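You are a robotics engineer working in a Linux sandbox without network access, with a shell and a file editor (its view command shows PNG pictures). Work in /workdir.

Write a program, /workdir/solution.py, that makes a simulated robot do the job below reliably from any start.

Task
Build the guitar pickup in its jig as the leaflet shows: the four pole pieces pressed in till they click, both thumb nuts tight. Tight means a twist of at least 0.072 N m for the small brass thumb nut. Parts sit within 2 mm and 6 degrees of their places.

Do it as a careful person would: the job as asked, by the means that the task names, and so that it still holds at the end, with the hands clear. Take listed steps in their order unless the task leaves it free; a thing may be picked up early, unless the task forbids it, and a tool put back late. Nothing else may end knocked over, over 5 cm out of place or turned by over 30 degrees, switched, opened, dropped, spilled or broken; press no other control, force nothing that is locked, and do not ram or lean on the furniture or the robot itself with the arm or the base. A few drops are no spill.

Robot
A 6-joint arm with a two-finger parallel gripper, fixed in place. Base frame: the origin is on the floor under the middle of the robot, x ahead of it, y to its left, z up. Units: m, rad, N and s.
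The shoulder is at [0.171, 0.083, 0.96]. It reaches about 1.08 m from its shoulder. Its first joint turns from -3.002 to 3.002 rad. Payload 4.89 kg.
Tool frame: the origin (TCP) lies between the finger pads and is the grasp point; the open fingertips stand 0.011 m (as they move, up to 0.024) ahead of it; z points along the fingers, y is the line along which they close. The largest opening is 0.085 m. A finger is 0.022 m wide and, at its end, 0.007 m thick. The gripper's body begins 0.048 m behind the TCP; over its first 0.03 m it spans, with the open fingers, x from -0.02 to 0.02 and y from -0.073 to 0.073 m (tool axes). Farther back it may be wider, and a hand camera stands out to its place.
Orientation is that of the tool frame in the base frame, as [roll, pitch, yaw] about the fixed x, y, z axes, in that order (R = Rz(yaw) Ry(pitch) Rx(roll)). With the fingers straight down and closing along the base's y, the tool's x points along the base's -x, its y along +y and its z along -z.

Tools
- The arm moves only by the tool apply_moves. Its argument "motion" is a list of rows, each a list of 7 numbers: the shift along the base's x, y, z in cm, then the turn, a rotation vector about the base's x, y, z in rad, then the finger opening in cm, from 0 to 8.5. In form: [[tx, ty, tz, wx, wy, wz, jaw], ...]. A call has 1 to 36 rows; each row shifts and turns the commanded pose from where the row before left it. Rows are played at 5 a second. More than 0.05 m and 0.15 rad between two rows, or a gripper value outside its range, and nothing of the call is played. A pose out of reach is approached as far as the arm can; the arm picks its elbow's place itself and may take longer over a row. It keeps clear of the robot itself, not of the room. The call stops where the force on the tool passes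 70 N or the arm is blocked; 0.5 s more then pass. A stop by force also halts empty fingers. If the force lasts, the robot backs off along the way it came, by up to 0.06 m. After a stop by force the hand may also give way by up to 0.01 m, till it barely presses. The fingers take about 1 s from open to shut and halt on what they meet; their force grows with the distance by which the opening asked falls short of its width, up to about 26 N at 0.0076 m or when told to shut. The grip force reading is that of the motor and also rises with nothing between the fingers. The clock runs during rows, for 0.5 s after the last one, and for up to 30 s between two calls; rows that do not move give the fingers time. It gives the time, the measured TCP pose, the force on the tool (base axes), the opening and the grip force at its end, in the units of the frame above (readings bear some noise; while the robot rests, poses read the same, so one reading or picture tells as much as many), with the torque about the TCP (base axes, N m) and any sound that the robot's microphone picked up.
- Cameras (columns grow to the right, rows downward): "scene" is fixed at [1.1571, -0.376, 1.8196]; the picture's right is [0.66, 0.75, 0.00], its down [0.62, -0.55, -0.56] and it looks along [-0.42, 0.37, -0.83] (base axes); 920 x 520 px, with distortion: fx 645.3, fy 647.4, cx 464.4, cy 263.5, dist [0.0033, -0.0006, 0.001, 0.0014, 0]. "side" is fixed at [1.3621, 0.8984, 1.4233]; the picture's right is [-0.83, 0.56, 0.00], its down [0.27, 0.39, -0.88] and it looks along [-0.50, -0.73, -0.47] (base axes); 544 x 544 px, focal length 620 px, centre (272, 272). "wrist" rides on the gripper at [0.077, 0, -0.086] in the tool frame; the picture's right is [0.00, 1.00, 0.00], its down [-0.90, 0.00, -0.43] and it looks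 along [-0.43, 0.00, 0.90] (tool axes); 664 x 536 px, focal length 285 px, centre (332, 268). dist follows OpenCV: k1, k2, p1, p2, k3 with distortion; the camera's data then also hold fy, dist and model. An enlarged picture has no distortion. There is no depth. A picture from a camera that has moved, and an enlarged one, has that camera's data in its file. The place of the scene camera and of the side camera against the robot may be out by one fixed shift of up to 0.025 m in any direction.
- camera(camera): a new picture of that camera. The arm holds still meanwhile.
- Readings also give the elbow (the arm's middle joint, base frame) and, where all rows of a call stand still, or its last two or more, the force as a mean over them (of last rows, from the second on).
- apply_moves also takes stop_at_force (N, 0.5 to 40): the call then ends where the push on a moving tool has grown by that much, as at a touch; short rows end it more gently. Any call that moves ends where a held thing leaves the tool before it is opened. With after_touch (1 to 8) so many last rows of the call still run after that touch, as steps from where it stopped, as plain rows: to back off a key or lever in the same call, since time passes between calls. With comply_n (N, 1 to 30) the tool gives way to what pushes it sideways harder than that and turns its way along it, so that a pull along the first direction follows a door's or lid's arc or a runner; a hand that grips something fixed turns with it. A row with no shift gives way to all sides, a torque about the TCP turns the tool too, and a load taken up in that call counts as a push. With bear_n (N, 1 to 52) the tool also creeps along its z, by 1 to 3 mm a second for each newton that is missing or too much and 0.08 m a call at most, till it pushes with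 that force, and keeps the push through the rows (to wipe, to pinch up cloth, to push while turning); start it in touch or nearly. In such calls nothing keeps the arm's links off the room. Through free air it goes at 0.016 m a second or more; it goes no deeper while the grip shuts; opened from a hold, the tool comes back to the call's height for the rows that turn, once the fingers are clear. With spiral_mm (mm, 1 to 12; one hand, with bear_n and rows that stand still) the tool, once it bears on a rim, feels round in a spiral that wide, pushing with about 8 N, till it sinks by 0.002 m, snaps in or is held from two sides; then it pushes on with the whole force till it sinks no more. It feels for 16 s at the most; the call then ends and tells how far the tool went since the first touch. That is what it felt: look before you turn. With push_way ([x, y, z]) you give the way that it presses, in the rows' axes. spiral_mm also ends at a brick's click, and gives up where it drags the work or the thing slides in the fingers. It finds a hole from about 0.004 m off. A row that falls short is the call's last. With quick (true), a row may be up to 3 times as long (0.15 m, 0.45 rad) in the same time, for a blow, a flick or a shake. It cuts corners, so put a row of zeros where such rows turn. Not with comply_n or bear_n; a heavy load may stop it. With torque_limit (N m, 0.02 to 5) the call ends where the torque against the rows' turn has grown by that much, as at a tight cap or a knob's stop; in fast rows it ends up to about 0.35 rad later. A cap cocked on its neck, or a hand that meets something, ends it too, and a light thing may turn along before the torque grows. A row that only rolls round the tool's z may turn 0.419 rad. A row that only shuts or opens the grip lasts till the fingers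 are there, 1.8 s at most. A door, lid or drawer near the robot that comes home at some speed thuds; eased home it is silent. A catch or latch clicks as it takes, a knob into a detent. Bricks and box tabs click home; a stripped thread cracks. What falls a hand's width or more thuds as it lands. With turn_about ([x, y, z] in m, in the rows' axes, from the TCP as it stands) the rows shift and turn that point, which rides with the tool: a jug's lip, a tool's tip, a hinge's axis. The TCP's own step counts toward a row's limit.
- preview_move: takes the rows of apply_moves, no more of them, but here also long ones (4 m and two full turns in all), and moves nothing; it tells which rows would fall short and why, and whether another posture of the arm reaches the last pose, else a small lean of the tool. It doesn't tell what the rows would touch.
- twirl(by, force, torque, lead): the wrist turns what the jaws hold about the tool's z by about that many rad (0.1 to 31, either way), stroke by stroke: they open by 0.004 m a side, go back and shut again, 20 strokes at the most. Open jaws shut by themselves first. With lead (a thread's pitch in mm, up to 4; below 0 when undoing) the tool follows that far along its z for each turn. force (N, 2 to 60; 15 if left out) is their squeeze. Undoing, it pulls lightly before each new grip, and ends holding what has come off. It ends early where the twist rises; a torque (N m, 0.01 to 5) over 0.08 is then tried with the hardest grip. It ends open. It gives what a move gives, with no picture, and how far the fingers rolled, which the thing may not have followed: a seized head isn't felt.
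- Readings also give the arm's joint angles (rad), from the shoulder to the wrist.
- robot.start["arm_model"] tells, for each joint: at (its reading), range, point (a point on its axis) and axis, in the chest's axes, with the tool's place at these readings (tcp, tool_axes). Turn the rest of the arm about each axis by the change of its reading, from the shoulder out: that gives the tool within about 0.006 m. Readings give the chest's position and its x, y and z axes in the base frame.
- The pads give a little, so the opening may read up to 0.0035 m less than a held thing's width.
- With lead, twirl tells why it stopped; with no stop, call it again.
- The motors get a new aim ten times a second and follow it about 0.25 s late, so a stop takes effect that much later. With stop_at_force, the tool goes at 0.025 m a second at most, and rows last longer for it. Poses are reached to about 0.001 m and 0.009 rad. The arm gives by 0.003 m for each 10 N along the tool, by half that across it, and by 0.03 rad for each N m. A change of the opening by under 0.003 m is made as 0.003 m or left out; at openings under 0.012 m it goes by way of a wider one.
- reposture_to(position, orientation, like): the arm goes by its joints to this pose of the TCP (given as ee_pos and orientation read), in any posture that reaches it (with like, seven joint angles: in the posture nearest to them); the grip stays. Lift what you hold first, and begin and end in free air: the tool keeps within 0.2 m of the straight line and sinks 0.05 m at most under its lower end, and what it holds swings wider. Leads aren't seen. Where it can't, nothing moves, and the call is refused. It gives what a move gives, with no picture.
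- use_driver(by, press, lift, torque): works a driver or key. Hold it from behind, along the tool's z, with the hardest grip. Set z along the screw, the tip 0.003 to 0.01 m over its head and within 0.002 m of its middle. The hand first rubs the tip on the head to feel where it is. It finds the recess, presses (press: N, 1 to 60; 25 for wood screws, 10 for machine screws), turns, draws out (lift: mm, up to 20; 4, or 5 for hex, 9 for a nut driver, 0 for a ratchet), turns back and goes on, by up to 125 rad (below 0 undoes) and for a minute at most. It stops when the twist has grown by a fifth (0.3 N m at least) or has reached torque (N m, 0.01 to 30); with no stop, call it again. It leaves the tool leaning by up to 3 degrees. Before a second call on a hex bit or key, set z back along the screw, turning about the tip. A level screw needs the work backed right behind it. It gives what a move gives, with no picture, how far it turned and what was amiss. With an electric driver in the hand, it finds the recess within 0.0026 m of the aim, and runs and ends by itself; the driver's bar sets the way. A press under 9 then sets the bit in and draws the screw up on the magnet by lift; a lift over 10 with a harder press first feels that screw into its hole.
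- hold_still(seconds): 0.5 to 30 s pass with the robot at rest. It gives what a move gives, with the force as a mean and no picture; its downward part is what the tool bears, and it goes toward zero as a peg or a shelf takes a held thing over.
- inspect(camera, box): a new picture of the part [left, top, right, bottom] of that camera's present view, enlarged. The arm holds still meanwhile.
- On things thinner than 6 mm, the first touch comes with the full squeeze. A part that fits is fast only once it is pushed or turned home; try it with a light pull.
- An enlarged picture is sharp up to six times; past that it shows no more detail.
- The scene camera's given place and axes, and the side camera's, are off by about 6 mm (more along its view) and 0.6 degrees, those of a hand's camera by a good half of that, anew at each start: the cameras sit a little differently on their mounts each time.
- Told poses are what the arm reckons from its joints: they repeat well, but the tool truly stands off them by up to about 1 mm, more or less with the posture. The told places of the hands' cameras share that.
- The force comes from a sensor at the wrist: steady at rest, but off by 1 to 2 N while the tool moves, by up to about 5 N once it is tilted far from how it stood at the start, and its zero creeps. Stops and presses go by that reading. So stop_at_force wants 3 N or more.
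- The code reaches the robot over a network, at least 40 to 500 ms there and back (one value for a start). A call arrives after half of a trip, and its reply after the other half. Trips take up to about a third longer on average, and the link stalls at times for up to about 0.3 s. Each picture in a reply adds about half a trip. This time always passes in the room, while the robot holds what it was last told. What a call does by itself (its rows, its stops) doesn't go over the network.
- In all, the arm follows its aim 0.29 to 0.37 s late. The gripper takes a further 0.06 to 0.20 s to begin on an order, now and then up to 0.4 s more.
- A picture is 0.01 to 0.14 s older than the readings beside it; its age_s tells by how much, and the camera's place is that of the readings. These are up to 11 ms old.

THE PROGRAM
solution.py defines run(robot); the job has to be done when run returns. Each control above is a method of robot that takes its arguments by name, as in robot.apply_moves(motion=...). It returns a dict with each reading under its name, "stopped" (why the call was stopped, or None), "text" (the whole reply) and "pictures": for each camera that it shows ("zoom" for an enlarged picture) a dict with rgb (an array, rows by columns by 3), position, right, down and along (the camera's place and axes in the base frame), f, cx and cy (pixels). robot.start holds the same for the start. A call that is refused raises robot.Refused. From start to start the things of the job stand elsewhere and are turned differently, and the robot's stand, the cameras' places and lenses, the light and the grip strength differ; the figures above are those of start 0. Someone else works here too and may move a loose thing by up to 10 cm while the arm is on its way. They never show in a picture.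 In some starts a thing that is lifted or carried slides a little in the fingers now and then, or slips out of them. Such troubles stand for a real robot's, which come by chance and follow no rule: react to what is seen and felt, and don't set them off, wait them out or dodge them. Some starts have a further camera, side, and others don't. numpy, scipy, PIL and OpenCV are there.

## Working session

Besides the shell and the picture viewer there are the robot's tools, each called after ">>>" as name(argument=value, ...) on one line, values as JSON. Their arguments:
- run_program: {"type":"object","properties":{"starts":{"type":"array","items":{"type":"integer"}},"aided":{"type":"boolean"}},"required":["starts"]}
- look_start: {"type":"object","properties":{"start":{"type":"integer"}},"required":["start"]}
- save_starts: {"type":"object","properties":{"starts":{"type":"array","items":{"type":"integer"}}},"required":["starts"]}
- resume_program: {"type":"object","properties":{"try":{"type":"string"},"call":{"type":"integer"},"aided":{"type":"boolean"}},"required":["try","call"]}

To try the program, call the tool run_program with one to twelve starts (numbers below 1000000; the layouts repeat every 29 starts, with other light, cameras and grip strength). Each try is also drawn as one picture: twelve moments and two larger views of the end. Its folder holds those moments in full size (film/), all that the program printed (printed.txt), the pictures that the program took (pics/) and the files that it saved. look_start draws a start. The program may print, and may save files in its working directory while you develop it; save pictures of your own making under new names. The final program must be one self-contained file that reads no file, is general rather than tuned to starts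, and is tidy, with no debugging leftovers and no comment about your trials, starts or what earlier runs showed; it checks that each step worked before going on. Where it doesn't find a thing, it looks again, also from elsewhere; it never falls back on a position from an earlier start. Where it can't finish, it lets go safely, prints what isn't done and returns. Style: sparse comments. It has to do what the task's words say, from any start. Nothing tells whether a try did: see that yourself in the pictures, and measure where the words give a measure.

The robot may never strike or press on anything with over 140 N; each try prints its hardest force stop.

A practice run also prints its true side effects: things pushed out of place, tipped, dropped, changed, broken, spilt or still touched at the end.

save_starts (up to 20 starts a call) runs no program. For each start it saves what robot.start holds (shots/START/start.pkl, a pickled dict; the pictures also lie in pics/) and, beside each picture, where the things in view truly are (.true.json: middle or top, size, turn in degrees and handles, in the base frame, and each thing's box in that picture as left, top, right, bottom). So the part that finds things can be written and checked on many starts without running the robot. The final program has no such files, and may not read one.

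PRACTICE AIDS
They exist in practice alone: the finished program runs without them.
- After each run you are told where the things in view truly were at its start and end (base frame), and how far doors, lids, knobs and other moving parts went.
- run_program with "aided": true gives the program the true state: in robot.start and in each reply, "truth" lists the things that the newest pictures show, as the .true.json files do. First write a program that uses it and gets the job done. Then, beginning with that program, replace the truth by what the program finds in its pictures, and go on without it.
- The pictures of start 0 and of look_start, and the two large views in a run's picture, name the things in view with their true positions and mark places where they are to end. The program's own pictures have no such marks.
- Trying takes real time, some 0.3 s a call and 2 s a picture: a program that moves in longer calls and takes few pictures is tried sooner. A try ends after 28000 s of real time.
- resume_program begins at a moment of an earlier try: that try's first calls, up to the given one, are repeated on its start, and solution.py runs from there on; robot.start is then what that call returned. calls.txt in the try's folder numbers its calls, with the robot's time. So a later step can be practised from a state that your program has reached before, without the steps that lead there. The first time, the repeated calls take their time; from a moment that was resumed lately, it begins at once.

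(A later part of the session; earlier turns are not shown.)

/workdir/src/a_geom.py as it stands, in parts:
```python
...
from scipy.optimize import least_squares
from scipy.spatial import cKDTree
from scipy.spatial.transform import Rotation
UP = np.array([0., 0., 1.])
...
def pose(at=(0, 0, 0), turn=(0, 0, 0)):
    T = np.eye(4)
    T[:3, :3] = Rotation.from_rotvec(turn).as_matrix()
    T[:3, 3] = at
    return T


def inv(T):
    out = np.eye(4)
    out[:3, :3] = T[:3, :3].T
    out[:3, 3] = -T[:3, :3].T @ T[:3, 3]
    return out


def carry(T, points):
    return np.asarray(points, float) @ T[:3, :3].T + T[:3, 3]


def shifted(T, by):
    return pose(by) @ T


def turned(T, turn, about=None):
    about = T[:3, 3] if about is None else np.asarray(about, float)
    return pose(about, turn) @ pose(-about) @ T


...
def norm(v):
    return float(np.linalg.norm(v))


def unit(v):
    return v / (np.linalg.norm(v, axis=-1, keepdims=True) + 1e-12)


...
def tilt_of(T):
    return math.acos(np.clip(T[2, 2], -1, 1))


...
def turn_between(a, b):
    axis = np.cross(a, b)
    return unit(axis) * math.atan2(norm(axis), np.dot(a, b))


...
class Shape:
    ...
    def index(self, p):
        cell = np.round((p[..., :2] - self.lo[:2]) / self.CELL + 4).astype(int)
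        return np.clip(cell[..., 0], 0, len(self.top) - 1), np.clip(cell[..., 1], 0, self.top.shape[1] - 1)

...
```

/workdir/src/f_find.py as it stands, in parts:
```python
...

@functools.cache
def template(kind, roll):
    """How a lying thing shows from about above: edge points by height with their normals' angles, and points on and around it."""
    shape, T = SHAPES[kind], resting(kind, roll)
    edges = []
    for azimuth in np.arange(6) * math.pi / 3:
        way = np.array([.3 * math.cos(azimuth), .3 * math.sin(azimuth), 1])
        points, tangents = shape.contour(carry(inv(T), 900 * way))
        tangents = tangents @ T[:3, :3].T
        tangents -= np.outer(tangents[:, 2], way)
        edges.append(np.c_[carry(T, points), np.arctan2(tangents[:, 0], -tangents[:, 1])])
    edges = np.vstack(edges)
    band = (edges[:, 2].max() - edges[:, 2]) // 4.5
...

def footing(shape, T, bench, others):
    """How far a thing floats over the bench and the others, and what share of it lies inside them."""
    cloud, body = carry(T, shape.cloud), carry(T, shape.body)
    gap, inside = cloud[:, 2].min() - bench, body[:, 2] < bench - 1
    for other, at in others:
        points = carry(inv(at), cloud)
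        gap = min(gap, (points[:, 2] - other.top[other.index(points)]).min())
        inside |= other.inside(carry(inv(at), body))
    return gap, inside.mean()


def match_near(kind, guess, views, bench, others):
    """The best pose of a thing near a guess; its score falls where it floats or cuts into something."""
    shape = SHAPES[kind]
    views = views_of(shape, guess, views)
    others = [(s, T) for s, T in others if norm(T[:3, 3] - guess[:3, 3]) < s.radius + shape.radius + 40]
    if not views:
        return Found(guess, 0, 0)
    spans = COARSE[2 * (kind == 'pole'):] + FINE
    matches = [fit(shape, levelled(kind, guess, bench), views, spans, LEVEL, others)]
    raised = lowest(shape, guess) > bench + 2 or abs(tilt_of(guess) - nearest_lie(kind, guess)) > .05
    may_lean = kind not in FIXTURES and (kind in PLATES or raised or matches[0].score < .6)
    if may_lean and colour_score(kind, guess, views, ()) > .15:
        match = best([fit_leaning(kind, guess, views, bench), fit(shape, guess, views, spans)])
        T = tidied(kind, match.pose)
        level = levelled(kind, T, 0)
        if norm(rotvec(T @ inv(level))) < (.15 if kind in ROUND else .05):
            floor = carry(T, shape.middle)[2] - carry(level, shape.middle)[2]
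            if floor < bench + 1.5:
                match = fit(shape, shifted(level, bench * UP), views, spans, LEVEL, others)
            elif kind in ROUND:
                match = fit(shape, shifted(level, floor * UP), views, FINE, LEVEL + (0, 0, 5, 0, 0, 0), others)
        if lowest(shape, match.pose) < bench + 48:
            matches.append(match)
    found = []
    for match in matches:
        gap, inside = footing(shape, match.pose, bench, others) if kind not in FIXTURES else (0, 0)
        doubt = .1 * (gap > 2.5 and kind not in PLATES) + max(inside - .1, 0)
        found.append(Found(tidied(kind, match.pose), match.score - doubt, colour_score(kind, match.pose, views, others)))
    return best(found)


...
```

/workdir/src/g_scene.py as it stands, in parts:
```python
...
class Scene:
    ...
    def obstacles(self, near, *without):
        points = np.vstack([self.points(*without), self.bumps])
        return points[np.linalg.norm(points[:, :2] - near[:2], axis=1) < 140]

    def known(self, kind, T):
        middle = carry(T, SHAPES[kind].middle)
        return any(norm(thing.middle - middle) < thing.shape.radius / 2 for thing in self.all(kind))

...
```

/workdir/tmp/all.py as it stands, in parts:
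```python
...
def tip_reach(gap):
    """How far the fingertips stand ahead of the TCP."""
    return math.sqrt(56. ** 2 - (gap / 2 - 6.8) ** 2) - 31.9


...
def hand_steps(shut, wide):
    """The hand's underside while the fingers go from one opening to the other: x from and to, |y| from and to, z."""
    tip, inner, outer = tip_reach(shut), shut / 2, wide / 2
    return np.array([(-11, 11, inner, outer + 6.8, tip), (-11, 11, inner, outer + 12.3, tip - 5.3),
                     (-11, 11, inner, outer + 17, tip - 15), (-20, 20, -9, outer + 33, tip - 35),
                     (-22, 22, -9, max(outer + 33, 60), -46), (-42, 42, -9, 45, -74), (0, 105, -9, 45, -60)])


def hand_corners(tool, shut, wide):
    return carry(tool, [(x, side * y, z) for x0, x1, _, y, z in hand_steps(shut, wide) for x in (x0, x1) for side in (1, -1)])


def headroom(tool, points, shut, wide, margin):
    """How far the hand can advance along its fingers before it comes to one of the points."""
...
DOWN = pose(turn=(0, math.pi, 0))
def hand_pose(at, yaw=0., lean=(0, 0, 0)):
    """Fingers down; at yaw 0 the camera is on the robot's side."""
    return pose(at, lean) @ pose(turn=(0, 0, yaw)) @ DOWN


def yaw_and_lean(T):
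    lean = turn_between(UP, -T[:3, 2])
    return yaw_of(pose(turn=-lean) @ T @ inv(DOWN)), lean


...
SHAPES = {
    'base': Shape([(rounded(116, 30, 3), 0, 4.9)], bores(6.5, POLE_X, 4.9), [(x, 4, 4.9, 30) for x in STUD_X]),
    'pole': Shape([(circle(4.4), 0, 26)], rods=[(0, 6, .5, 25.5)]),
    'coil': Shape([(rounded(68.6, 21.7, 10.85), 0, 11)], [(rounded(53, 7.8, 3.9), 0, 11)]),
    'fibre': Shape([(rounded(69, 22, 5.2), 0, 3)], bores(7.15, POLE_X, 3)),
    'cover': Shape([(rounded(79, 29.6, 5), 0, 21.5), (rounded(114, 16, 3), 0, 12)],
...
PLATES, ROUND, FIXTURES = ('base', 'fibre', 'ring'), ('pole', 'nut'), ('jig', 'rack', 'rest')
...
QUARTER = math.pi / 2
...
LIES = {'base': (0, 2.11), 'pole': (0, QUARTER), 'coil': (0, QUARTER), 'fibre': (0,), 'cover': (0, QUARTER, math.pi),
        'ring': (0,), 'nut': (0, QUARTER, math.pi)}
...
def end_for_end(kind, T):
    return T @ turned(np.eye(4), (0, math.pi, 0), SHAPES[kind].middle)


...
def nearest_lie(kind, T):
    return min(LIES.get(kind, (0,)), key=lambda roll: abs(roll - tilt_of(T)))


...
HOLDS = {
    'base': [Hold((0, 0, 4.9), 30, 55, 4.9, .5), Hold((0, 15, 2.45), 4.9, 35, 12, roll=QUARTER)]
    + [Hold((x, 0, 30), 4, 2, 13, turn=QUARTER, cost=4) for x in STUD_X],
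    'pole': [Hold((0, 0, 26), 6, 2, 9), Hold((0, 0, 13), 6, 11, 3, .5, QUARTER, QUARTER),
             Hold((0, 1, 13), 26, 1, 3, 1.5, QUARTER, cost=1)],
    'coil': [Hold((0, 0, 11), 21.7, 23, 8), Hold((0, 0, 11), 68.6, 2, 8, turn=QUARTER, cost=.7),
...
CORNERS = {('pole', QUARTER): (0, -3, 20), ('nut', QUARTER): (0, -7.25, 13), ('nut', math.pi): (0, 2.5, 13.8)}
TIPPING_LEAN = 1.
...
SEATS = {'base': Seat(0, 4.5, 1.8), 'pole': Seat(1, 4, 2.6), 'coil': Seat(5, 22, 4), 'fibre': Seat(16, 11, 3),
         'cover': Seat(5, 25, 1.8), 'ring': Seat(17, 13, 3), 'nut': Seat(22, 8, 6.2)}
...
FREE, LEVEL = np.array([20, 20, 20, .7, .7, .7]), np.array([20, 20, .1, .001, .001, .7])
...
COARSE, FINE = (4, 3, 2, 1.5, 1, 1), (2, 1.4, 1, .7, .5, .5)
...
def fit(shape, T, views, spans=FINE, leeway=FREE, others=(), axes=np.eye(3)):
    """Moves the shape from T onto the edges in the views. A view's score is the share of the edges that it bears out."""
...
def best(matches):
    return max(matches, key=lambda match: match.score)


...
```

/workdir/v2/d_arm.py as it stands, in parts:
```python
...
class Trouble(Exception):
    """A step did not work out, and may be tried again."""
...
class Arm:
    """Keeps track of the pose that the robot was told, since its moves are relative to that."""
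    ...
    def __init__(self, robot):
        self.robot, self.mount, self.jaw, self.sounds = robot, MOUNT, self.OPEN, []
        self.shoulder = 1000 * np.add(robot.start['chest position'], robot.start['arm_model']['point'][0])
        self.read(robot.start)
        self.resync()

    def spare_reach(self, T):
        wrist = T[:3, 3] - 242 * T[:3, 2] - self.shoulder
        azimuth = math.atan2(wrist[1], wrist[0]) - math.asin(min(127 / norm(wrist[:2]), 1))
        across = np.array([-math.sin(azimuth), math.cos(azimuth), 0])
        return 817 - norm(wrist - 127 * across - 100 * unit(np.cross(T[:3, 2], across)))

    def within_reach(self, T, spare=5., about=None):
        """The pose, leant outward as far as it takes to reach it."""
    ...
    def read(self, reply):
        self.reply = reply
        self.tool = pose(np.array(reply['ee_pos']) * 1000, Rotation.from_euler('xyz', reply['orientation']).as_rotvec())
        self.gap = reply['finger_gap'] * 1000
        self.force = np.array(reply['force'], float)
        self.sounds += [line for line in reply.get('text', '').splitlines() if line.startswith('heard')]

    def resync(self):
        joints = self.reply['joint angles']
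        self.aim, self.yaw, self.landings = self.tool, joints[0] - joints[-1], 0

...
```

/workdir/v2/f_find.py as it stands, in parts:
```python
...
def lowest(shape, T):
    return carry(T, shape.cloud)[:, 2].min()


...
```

View /workdir/tmp/a.png

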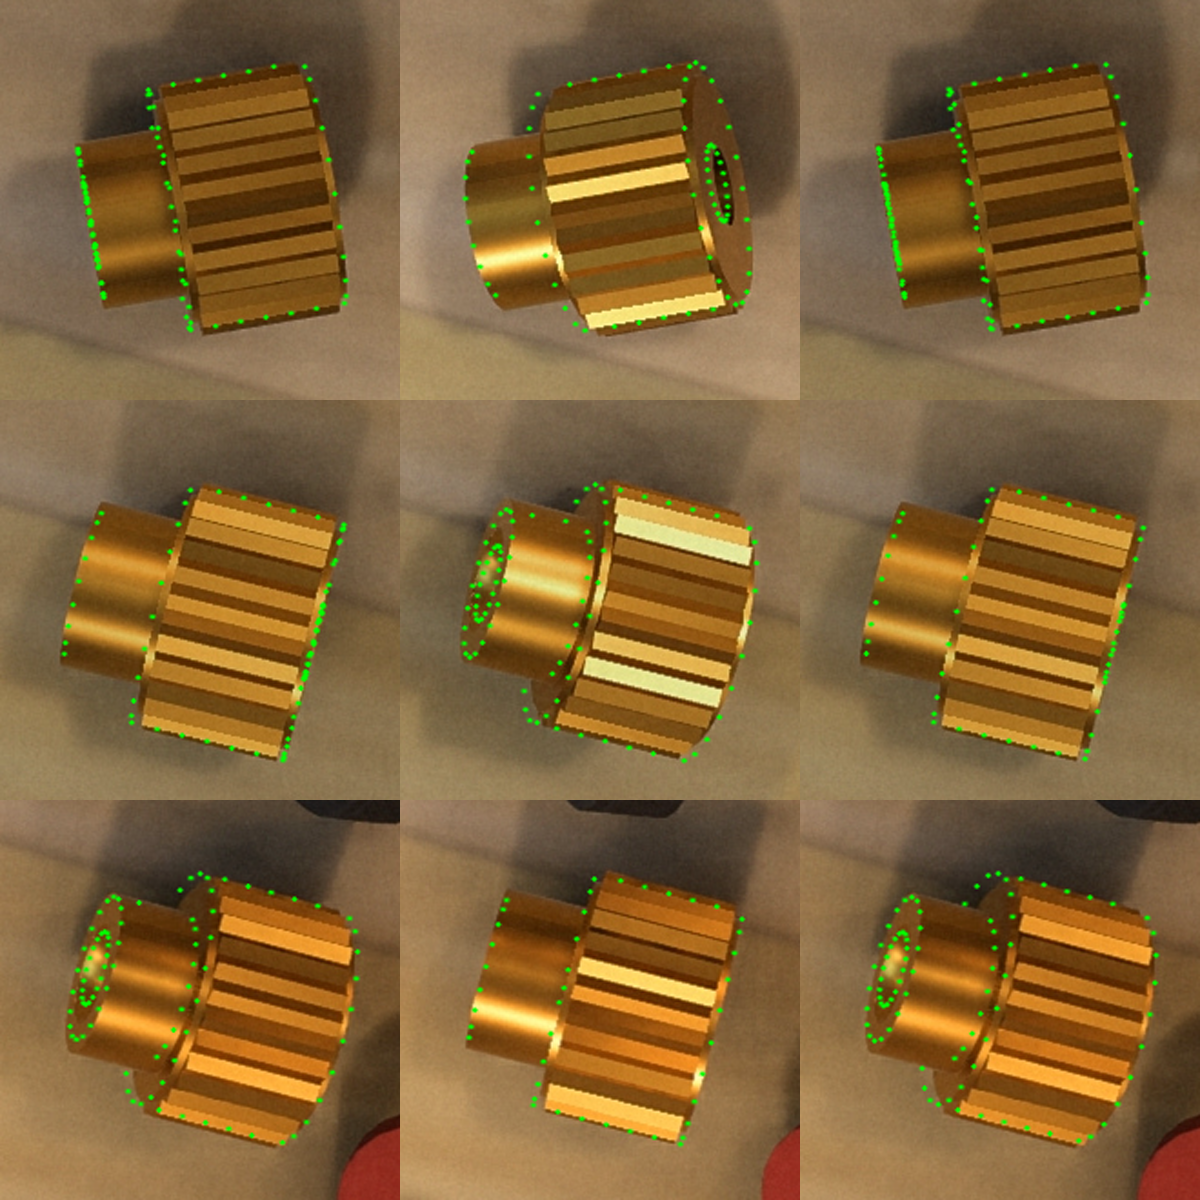

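```bash
cd /workdir && python - <<'E'
import re
def sub(path, a, b):
    s=open(path).read(); assert s.count(a)==1,(path,a,s.count(a)); open(path,'w').write(s.replace(a,b))
sub('src/f_find.py','''    spans = COARSE[2 * (kind == 'pole'):] + FINE
    matches =''','''    spans = COARSE[2 * (kind == 'pole'):] + FINE
    if kind == 'nut' and nearest_lie(kind, guess) == QUARTER:
        spun = (turned(guess, yaw * UP, carry(guess, shape.middle)) for yaw in np.arange(16) * math.pi / 8)
        guess = best(fit(shape, T, views, spans, LEVEL + (0, 0, 2, 0, 0, 0)) for T in spun).pose
    matches =''')
sub('src/f_find.py','''    """How far a thing floats over the bench and the others, and what share of it lies inside them."""
    cloud, body = carry(T, shape.cloud), carry(T, shape.body)
    gap, inside = cloud[:, 2].min() - bench, body[:, 2] < bench - 1
    for other, at in others:
        points = carry(inv(at), cloud)
        gap = min(gap, (points[:, 2] - other.top[other.index(points)]).min())
        inside |= other.inside(carry(inv(at), body))
    return gap, inside.mean()
''','''    """Whether the bench or the others hold a thing in this pose, and what share of it lies inside them."""
    cloud, body = carry(T, shape.cloud), carry(T, shape.body)
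    level = min(abs(tilt_of(T) - roll) for roll in LIES[kind]) < .12
    borne, inside = level and cloud[:, 2].min() < bench + 2.5, body[:, 2] < bench - 1
    for other, at in others:
        borne |= cKDTree(carry(at, other.cloud)).query(cloud)[0].min() < 3
        inside |= other.inside(carry(inv(at), body))
    return borne, inside.mean()
''')
sub('src/f_find.py','def footing(shape, T, bench, others):','def footing(kind, T, bench, others):')
sub('src/f_find.py','''    cloud, body = carry(T, shape.cloud), carry(T, shape.body)
    level =''','''    cloud, body = carry(T, SHAPES[kind].cloud), carry(T, SHAPES[kind].body)
    level =''')
sub('src/f_find.py','''        gap, inside = footing(shape, match.pose, bench, others) if kind not in FIXTURES else (0, 0)
        doubt = .1 * (gap > 2.5 and kind not in PLATES) + max(inside - .1, 0)''','''        borne, inside = footing(kind, match.pose, bench, others) if kind not in FIXTURES else (True, 0)
        doubt = .12 * (not borne and kind not in PLATES) + max(inside - .1, 0)''')
sub('src/a_geom.py','''def hand_corners(tool, shut, wide):
    return carry(tool, [(x, side * y, z) for x0, x1, _, y, z in hand_steps(shut, wide) for x in (x0, x1) for side in (1, -1)])
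''','''@functools.cache
def underside(shut, wide):
    def spread(a, b):
        return np.linspace(a, b, 2 + int((b - a) / 10))

    return np.array([(x, side * y, z) for x0, x1, y0, y1, z in hand_steps(shut, wide)
                     for x in spread(x0, x1) for y in spread(max(y0, 0), y1) for side in (1, -1)])


def hand_points(tool, shut, wide):
    return carry(tool, underside(round(shut), round(wide)))
''')
sub('src/d_arm.py','''    def spare_reach(self, T):
        wrist = T[:3, 3] - 242 * T[:3, 2] - self.shoulder
        azimuth = math.atan2(wrist[1], wrist[0]) - math.asin(min(127 / norm(wrist[:2]), 1))
        across = np.array([-math.sin(azimuth), math.cos(azimuth), 0])
        return 817 - norm(wrist - 127 * across - 100 * unit(np.cross(T[:3, 2], across)))
''','''    def wrist(self, T):
        """The first joint's angle, and the places of the wrist's joints from the hand back."""
        last = T[:3, 3] - 242 * T[:3, 2]
        x, y, _ = last - self.shoulder
        azimuth = math.atan2(y, x) - math.asin(min(127 / math.hypot(x, y), 1))
        across = np.array([-math.sin(azimuth), math.cos(azimuth), 0])
        middle = last - 100 * unit(np.cross(T[:3, 2], across))
        return azimuth, np.array([last, middle, middle - 127 * across])

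    def spare_reach(self, T):
        return 817 - norm(self.wrist(T)[1][-1] - self.shoulder)

    def can_take(self, T, bench):
        """Whether the joints allow the pose, with the wrist well above the bench."""
        (azimuth, joints), (yaw, lean) = self.wrist(T), yaw_and_lean(T)
        return (abs(yaw) < 3 and abs(azimuth - yaw) < 2.9 - .4 * norm(lean) and norm(lean) < 1.12
                and joints[:, 2].min() > bench + 95 and self.spare_reach(T) > 3)
''')
sub('src/d_arm.py','''                self.resync()
                return False
''','''                self.resync()
                if 'left the tool' in (self.reply['stopped'] or ''):
                    raise Trouble('the part slipped out of the fingers')
                return False
''')
sub('src/g_scene.py','''    def known(self, kind, T):''','''    def roof(self, floor, *without):
        """A function that tells how far some points have to rise to pass over the floor and the things."""
        tops = np.vstack([self.points(*without), self.bumps, (self.plan.grid[0, 0, 0], 0, 0)])
        corner = tops[:, :2].min(0) - 16
        heights = np.full(((tops[:, :2].max(0) - corner) // 2).astype(int) + 9, float(floor))

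        def cells(points):
            return tuple(np.clip((points[:, :2] - corner) // 2, 0, np.subtract(heights.shape, 1)).astype(int).T)

        np.maximum.at(heights, cells(tops), tops[:, 2])
        heights = ndimage.maximum_filter(heights, 7)
        return lambda points: (heights[cells(points)] - points[:, 2]).max()

    def known(self, kind, T):''')
E
cat > src/h_grasp.py <<'E'


# ---------------------------------------------------------------- choosing a grip

# A grip on the part at pose; the hand comes along the way, over the last stretch slowly, and may fall short by spare.
Grip = collections.namedtuple('Grip', 'cost tool pose hold shut wide way stretch spare on_bench')


def in_fingers(held, hold, most=.13):
    """A part's pose in the tool frame once the pads have centred it and, if it stands nearly so, squared it."""
    frame = held @ hold.frame
    centre = carry(frame, (0, 0, -hold.height / 2))
    square = turn_between(frame[:3, 1], np.array([0, np.sign(frame[1, 1]), 0]))
    if norm(square) < most:
        centre = centre - frame[:3, 0] * centre[0] * frame[0, 0]
        held = turned(held, square, centre)
    return shifted(held, (0, -centre[1], 0))


def placings(held, seat):
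    """The two hand poses that put a held part in its place, the handier first."""
    return sorted((seat @ pose(turn=(0, 0, turn)) @ inv(held) for turn in (0, math.pi)),
                  key=lambda T: abs(yaw_and_lean(T)[0] - .3))


def spins(part, period):
    """The poses of a part that look alike."""
    if part.kind in ROUND and nearest_lie(part.kind, part.pose) != QUARTER:
        return [part.pose @ pose(turn=(0, 0, spin)) for spin in np.arange(0, period - .1, math.pi / 12)]
    return [part.pose]


def hand_attitudes(part, awkward):
    """Ways to hold the hand over a part, from square to it to upright: its pose, the hold, that one's frame, the hand's turn."""
    for T, hold, flip in itertools.product(spins(part, math.pi), HOLDS[part.kind], (0, math.pi)):
        frame = T @ hold.frame @ pose(turn=(0, 0, flip))
        if frame[2, 2] > .6:
            roll, pitch = math.atan2(frame[2, 1], frame[2, 2]), math.asin(frame[2, 0])
            rolls = {round(roll * share / .02) * .02 for share in (0, .25, .5, .75, 1)}
            pitches = {round(pitch * share / .04) * .04 for share in (0, .5, 1)} | ({-.5, -.25, .25, .5} if awkward else set())
            for r, p in itertools.product(rolls, pitches):
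                yield T, hold, frame, frame @ pose(turn=(-r, 0, 0)) @ pose(turn=(0, p, 0)) @ DOWN


class Planner:
    def __init__(self, robot):
        self.arm, self.scene = Arm(robot), Scene()

    def brushes(self, T, margin, gap=Arm.OPEN):
        """Whether the hand or the wrist comes that near to the clutter."""
        clutter = self.scene.clutter
        joints = np.vstack([self.arm.wrist(T)[1], T[:3, 3] - 160 * T[:3, 2]])
        return headroom(T, clutter, gap, gap, margin) < 0 or cdist(joints, clutter).min(initial=999) < 50 + margin

    def crowding(self, T, gap):
        """A cost for coming near the clutter."""
        return sum(cost for _, cost in itertools.takewhile(lambda entry: self.brushes(T, entry[0], gap), ((30, 1), (15, 2), (5, 3), (0, 99))))

    def can_place(self, kind, hold, held, seat, points):
        """The hand pose that puts a held part in its place, if there is room for the hand."""
        if abs((held @ hold.frame)[1, 1]) < .995:
            return None
        slack = .2 if kind in ROUND else SEATS[kind].slack - .8
        for tool in placings(held, seat):
            if (tool[2, 2] < -.93 and self.arm.can_take(shifted(tool, UP * (SEATS[kind].rim + 5)), self.scene.bench)
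                    and headroom(tool, points, hold.width, hold.width + 6, .2) > -slack):
                return tool
        return None

    def tipping_grips(self, part, rise_over):
        """Grips with a leaning hand, which can then turn a toppled round part by a right angle."""
        lie, bench = nearest_lie(part.kind, part.pose), self.scene.bench
        if (part.kind, lie) not in CORNERS or abs(tilt_of(part.pose) - lie) > .05 or lowest(part.shape, part.pose) > bench + 1.5:
            return
        hold = HOLDS[part.kind][1]
        ends = [end_for_end('pole', part.pose)] if part.kind == 'pole' else []
        for T in spins(part, 2 * math.pi) + ends:
            tool = (T @ pose(CORNERS[part.kind, lie], (-lie, 0, 0)) @ hand_pose((0, 0, 0), -QUARTER, (TIPPING_LEAN, 0, 0))
                    @ pose((11, 0, -tip_reach(hold.width))))
            wide = hold.width + 8
            if (self.arm.can_take(shifted(tool, 40 * UP), bench - 10) and self.arm.can_take(tool, bench)
                    and rise_over(hand_points(tool, hold.width, wide)) < 1):
                cost = .25 * abs(yaw_and_lean(tool)[0]) + self.crowding(tool, wide)
                yield Grip(cost, tool, T, hold, hold.width, wide, -UP, hold.width + 6, 1.5, lie == QUARTER)

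    def plain_grips(self, part, seat, without, awkward):
        """Grips from above. Those that also serve to put the part in its place cost less."""
        arm, scene = self.arm, self.scene
        points = scene.obstacles(part.middle, part, *without)
        at_seat = scene.obstacles(seat[:3, 3], part, *without) if seat is not None else None
        for T, hold, frame, attitude in hand_attitudes(part, awkward):
            count = hold.half_length // 5 * (hold.half_length >= 10) + (1 if awkward else 0)
            for offset in np.arange(-count, count + 1) * (5 if hold.half_length >= 10 else 7):
                centre = carry(frame, (offset, 0, -hold.height / 2))
                tool = shifted(attitude, centre - attitude[:3, 3]) @ pose((0, 0, -tip_reach(hold.width)))
                tool = arm.within_reach(tool, about=centre)
                yaw, lean = yaw_and_lean(tool)
                if norm(lean) > .75 or not arm.can_take(tool, scene.bench):
                    continue
                local = inv(tool) @ frame
                along = np.arange(max(-hold.half_length, offset - 10), min(hold.half_length, offset + 10) + .1)
                brims = [carry(local, np.c_[along, 0 * along + side * hold.width / 2, 0 * along])[:, 2] for side in (1, -1)]
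                askew = math.acos(min(abs(local[1, 1]), 1))
                shut = hold.width * math.cos(askew) + hold.height * math.sin(askew)
                wanted = np.max(brims) + hold.depth - tip_reach(shut)
                for play, margin, risk in ((3.5, 2.5, 0), (2.8, 1.2, .5), (1.7, .6, 1.2)):
                    wide = min(shut + 2 * play, Arm.OPEN)
                    to_bench = (hand_points(tool, shut, wide)[:, 2].min() - scene.bench) / -tool[2, 2]
                    depth = min(wanted, to_bench - .2, headroom(tool, points, shut, wide, margin) - .5)
                    bite = min(np.clip(tip_reach(shut) + depth - brim, 0, hold.height).sum() for brim in brims)
                    bite /= min(21, 2 * hold.half_length + 1)
                    if bite < 1.1:
                        continue
                    final = tool @ pose((0, 0, depth))
                    held = in_fingers(inv(final) @ T, hold)
                    direct = seat is not None and self.can_place(part.kind, hold, held, seat, at_seat) is not None
                    cost = (hold.cost + risk + 3 * (1 - bite / hold.height) + 2 * max(2.2 - bite, 0) + .035 * abs(offset)
                            + 5 * askew + 2 * abs(local[2, 0]) + .25 * abs(yaw - .3) + 2 * max(abs(yaw) - 2.3, 0)
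                            + self.crowding(final, wide) + 2.5 * (not direct))
                    stretch = tip_reach(shut) + depth - np.min(brims) + 7 + (hold.width / 2 if part.kind in ROUND else 0)
                    yield Grip(cost, final, T, hold, shut, wide, final[:3, 2], stretch, bite - 1.2, depth > to_bench - .9)
                    if depth > wanted - .3:
                        break

    def best_grip(self, part, seat, without=()):
        grips = list(self.tipping_grips(part, self.scene.roof(self.scene.bench, part, *without)))
        for awkward in (False, True):
            if min((grip.cost for grip in grips), default=99) > (7 if awkward else 2.5):
                grips += self.plain_grips(part, seat, without, awkward)
        return min((grip for grip in grips if grip.cost < 99), key=lambda grip: grip.cost, default=None)
E
sed -i 's/^from scipy.spatial import cKDTree$/from scipy.spatial import cKDTree\nfrom scipy.spatial.distance import cdist/' src/a_geom.py
```

```text
Traceback (most recent call last):
  File "<stdin>", line 34, in <module>
  File "<stdin>", line 3, in sub
AssertionError: ('src/a_geom.py', 'def hand_corners(tool, shut, wide):\n    return carry(tool, [(x, side * y, z) for x0, x1, _, y, z in hand_steps(shut, wide) for x in (x0, x1) for side in (1, -1)])\n', 0)
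```

```bash
cd /workdir && cat > tmp/ed.py <<'E'
def sub(path, a, b):
    s=open('/workdir/'+path).read(); assert s.count(a)==1,(path,a,s.count(a)); open('/workdir/'+path,'w').write(s.replace(a,b))
E
grep -l "def hand_corners" src/*; python - <<'E'
import sys; sys.path.insert(0,'/workdir/tmp')
from ed import sub
sub('src/b_model.py','''def hand_corners(tool, shut, wide):
    return carry(tool, [(x, side * y, z) for x0, x1, _, y, z in hand_steps(shut, wide) for x in (x0, x1) for side in (1, -1)])
''','''@functools.cache
def underside(shut, wide):
    def spread(a, b):
        return np.linspace(a, b, 2 + int((b - a) / 10))

    return np.array([(x, side * y, z) for x0, x1, y0, y1, z in hand_steps(shut, wide)
                     for x in spread(x0, x1) for y in spread(max(y0, 0), y1) for side in (1, -1)])


def hand_points(tool, shut, wide):
    return carry(tool, underside(round(shut), round(wide)))
''')
sub('src/d_arm.py','''    def spare_reach(self, T):
        wrist = T[:3, 3] - 242 * T[:3, 2] - self.shoulder
        azimuth = math.atan2(wrist[1], wrist[0]) - math.asin(min(127 / norm(wrist[:2]), 1))
        across = np.array([-math.sin(azimuth), math.cos(azimuth), 0])
        return 817 - norm(wrist - 127 * across - 100 * unit(np.cross(T[:3, 2], across)))
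''','''    def wrist(self, T):
        """The first joint's angle, and the places of the wrist's joints from the hand back."""
        last = T[:3, 3] - 242 * T[:3, 2]
        x, y, _ = last - self.shoulder
        azimuth = math.atan2(y, x) - math.asin(min(127 / math.hypot(x, y), 1))
        across = np.array([-math.sin(azimuth), math.cos(azimuth), 0])
        middle = last - 100 * unit(np.cross(T[:3, 2], across))
        return azimuth, np.array([last, middle, middle - 127 * across])

    def spare_reach(self, T):
        return 817 - norm(self.wrist(T)[1][-1] - self.shoulder)

    def can_take(self, T, bench):
        """Whether the joints allow the pose, with the wrist well above the bench."""
        (azimuth, joints), (yaw, lean) = self.wrist(T), yaw_and_lean(T)
        return (abs(yaw) < 3 and abs(azimuth - yaw) < 2.9 - .4 * norm(lean) and norm(lean) < 1.12
                and joints[:, 2].min() > bench + 95 and norm(joints[-1] - self.shoulder) < 814)
''')
sub('src/d_arm.py','''                self.resync()
                return False
''','''                self.resync()
                if 'left the tool' in (self.reply['stopped'] or ''):
                    raise Trouble('the part slipped out of the fingers')
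                return False
''')
sub('src/g_scene.py','''    def known(self, kind, T):''','''    def roof(self, floor, *without):
        """A function that tells how far some points have to rise to pass over the floor and the things."""
        tops = np.vstack([self.points(*without), self.bumps, np.zeros(3)])
        corner = tops[:, :2].min(0) - 16
        heights = np.full(((tops[:, :2].max(0) - corner) // 2).astype(int) + 9, float(floor))

        def cells(points):
            return tuple(np.clip((points[:, :2] - corner) // 2, 0, np.subtract(heights.shape, 1)).astype(int).T)

        np.maximum.at(heights, cells(tops), tops[:, 2])
        heights = ndimage.maximum_filter(heights, 7)
        return lambda points: (heights[cells(points)] - points[:, 2]).max()

    def known(self, kind, T):''')
E
grep -n "borne" src/f_find.py | head; head -15 src/a_geom.py
```

```text
src/b_model.py
150:    borne, inside = level and cloud[:, 2].min() < bench + 2.5, body[:, 2] < bench - 1
152:        borne |= cKDTree(carry(at, other.cloud)).query(cloud)[0].min() < 3
154:    return borne, inside.mean()
185:        borne, inside = footing(kind, match.pose, bench, others) if kind not in FIXTURES else (True, 0)
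186:        doubt = .12 * (not borne and kind not in PLATES) + max(inside - .1, 0)
"""Builds a guitar pickup in its jig. Lengths are in mm, poses are 4x4 matrices in the base frame."""
import collections
import functools
import itertools
import math

import cv2
import numpy as np
from scipy import ndimage
from scipy.optimize import least_squares
from scipy.spatial import cKDTree
from scipy.spatial.distance import cdist
from scipy.spatial.transform import Rotation

UP = np.array([0., 0., 1.])
```

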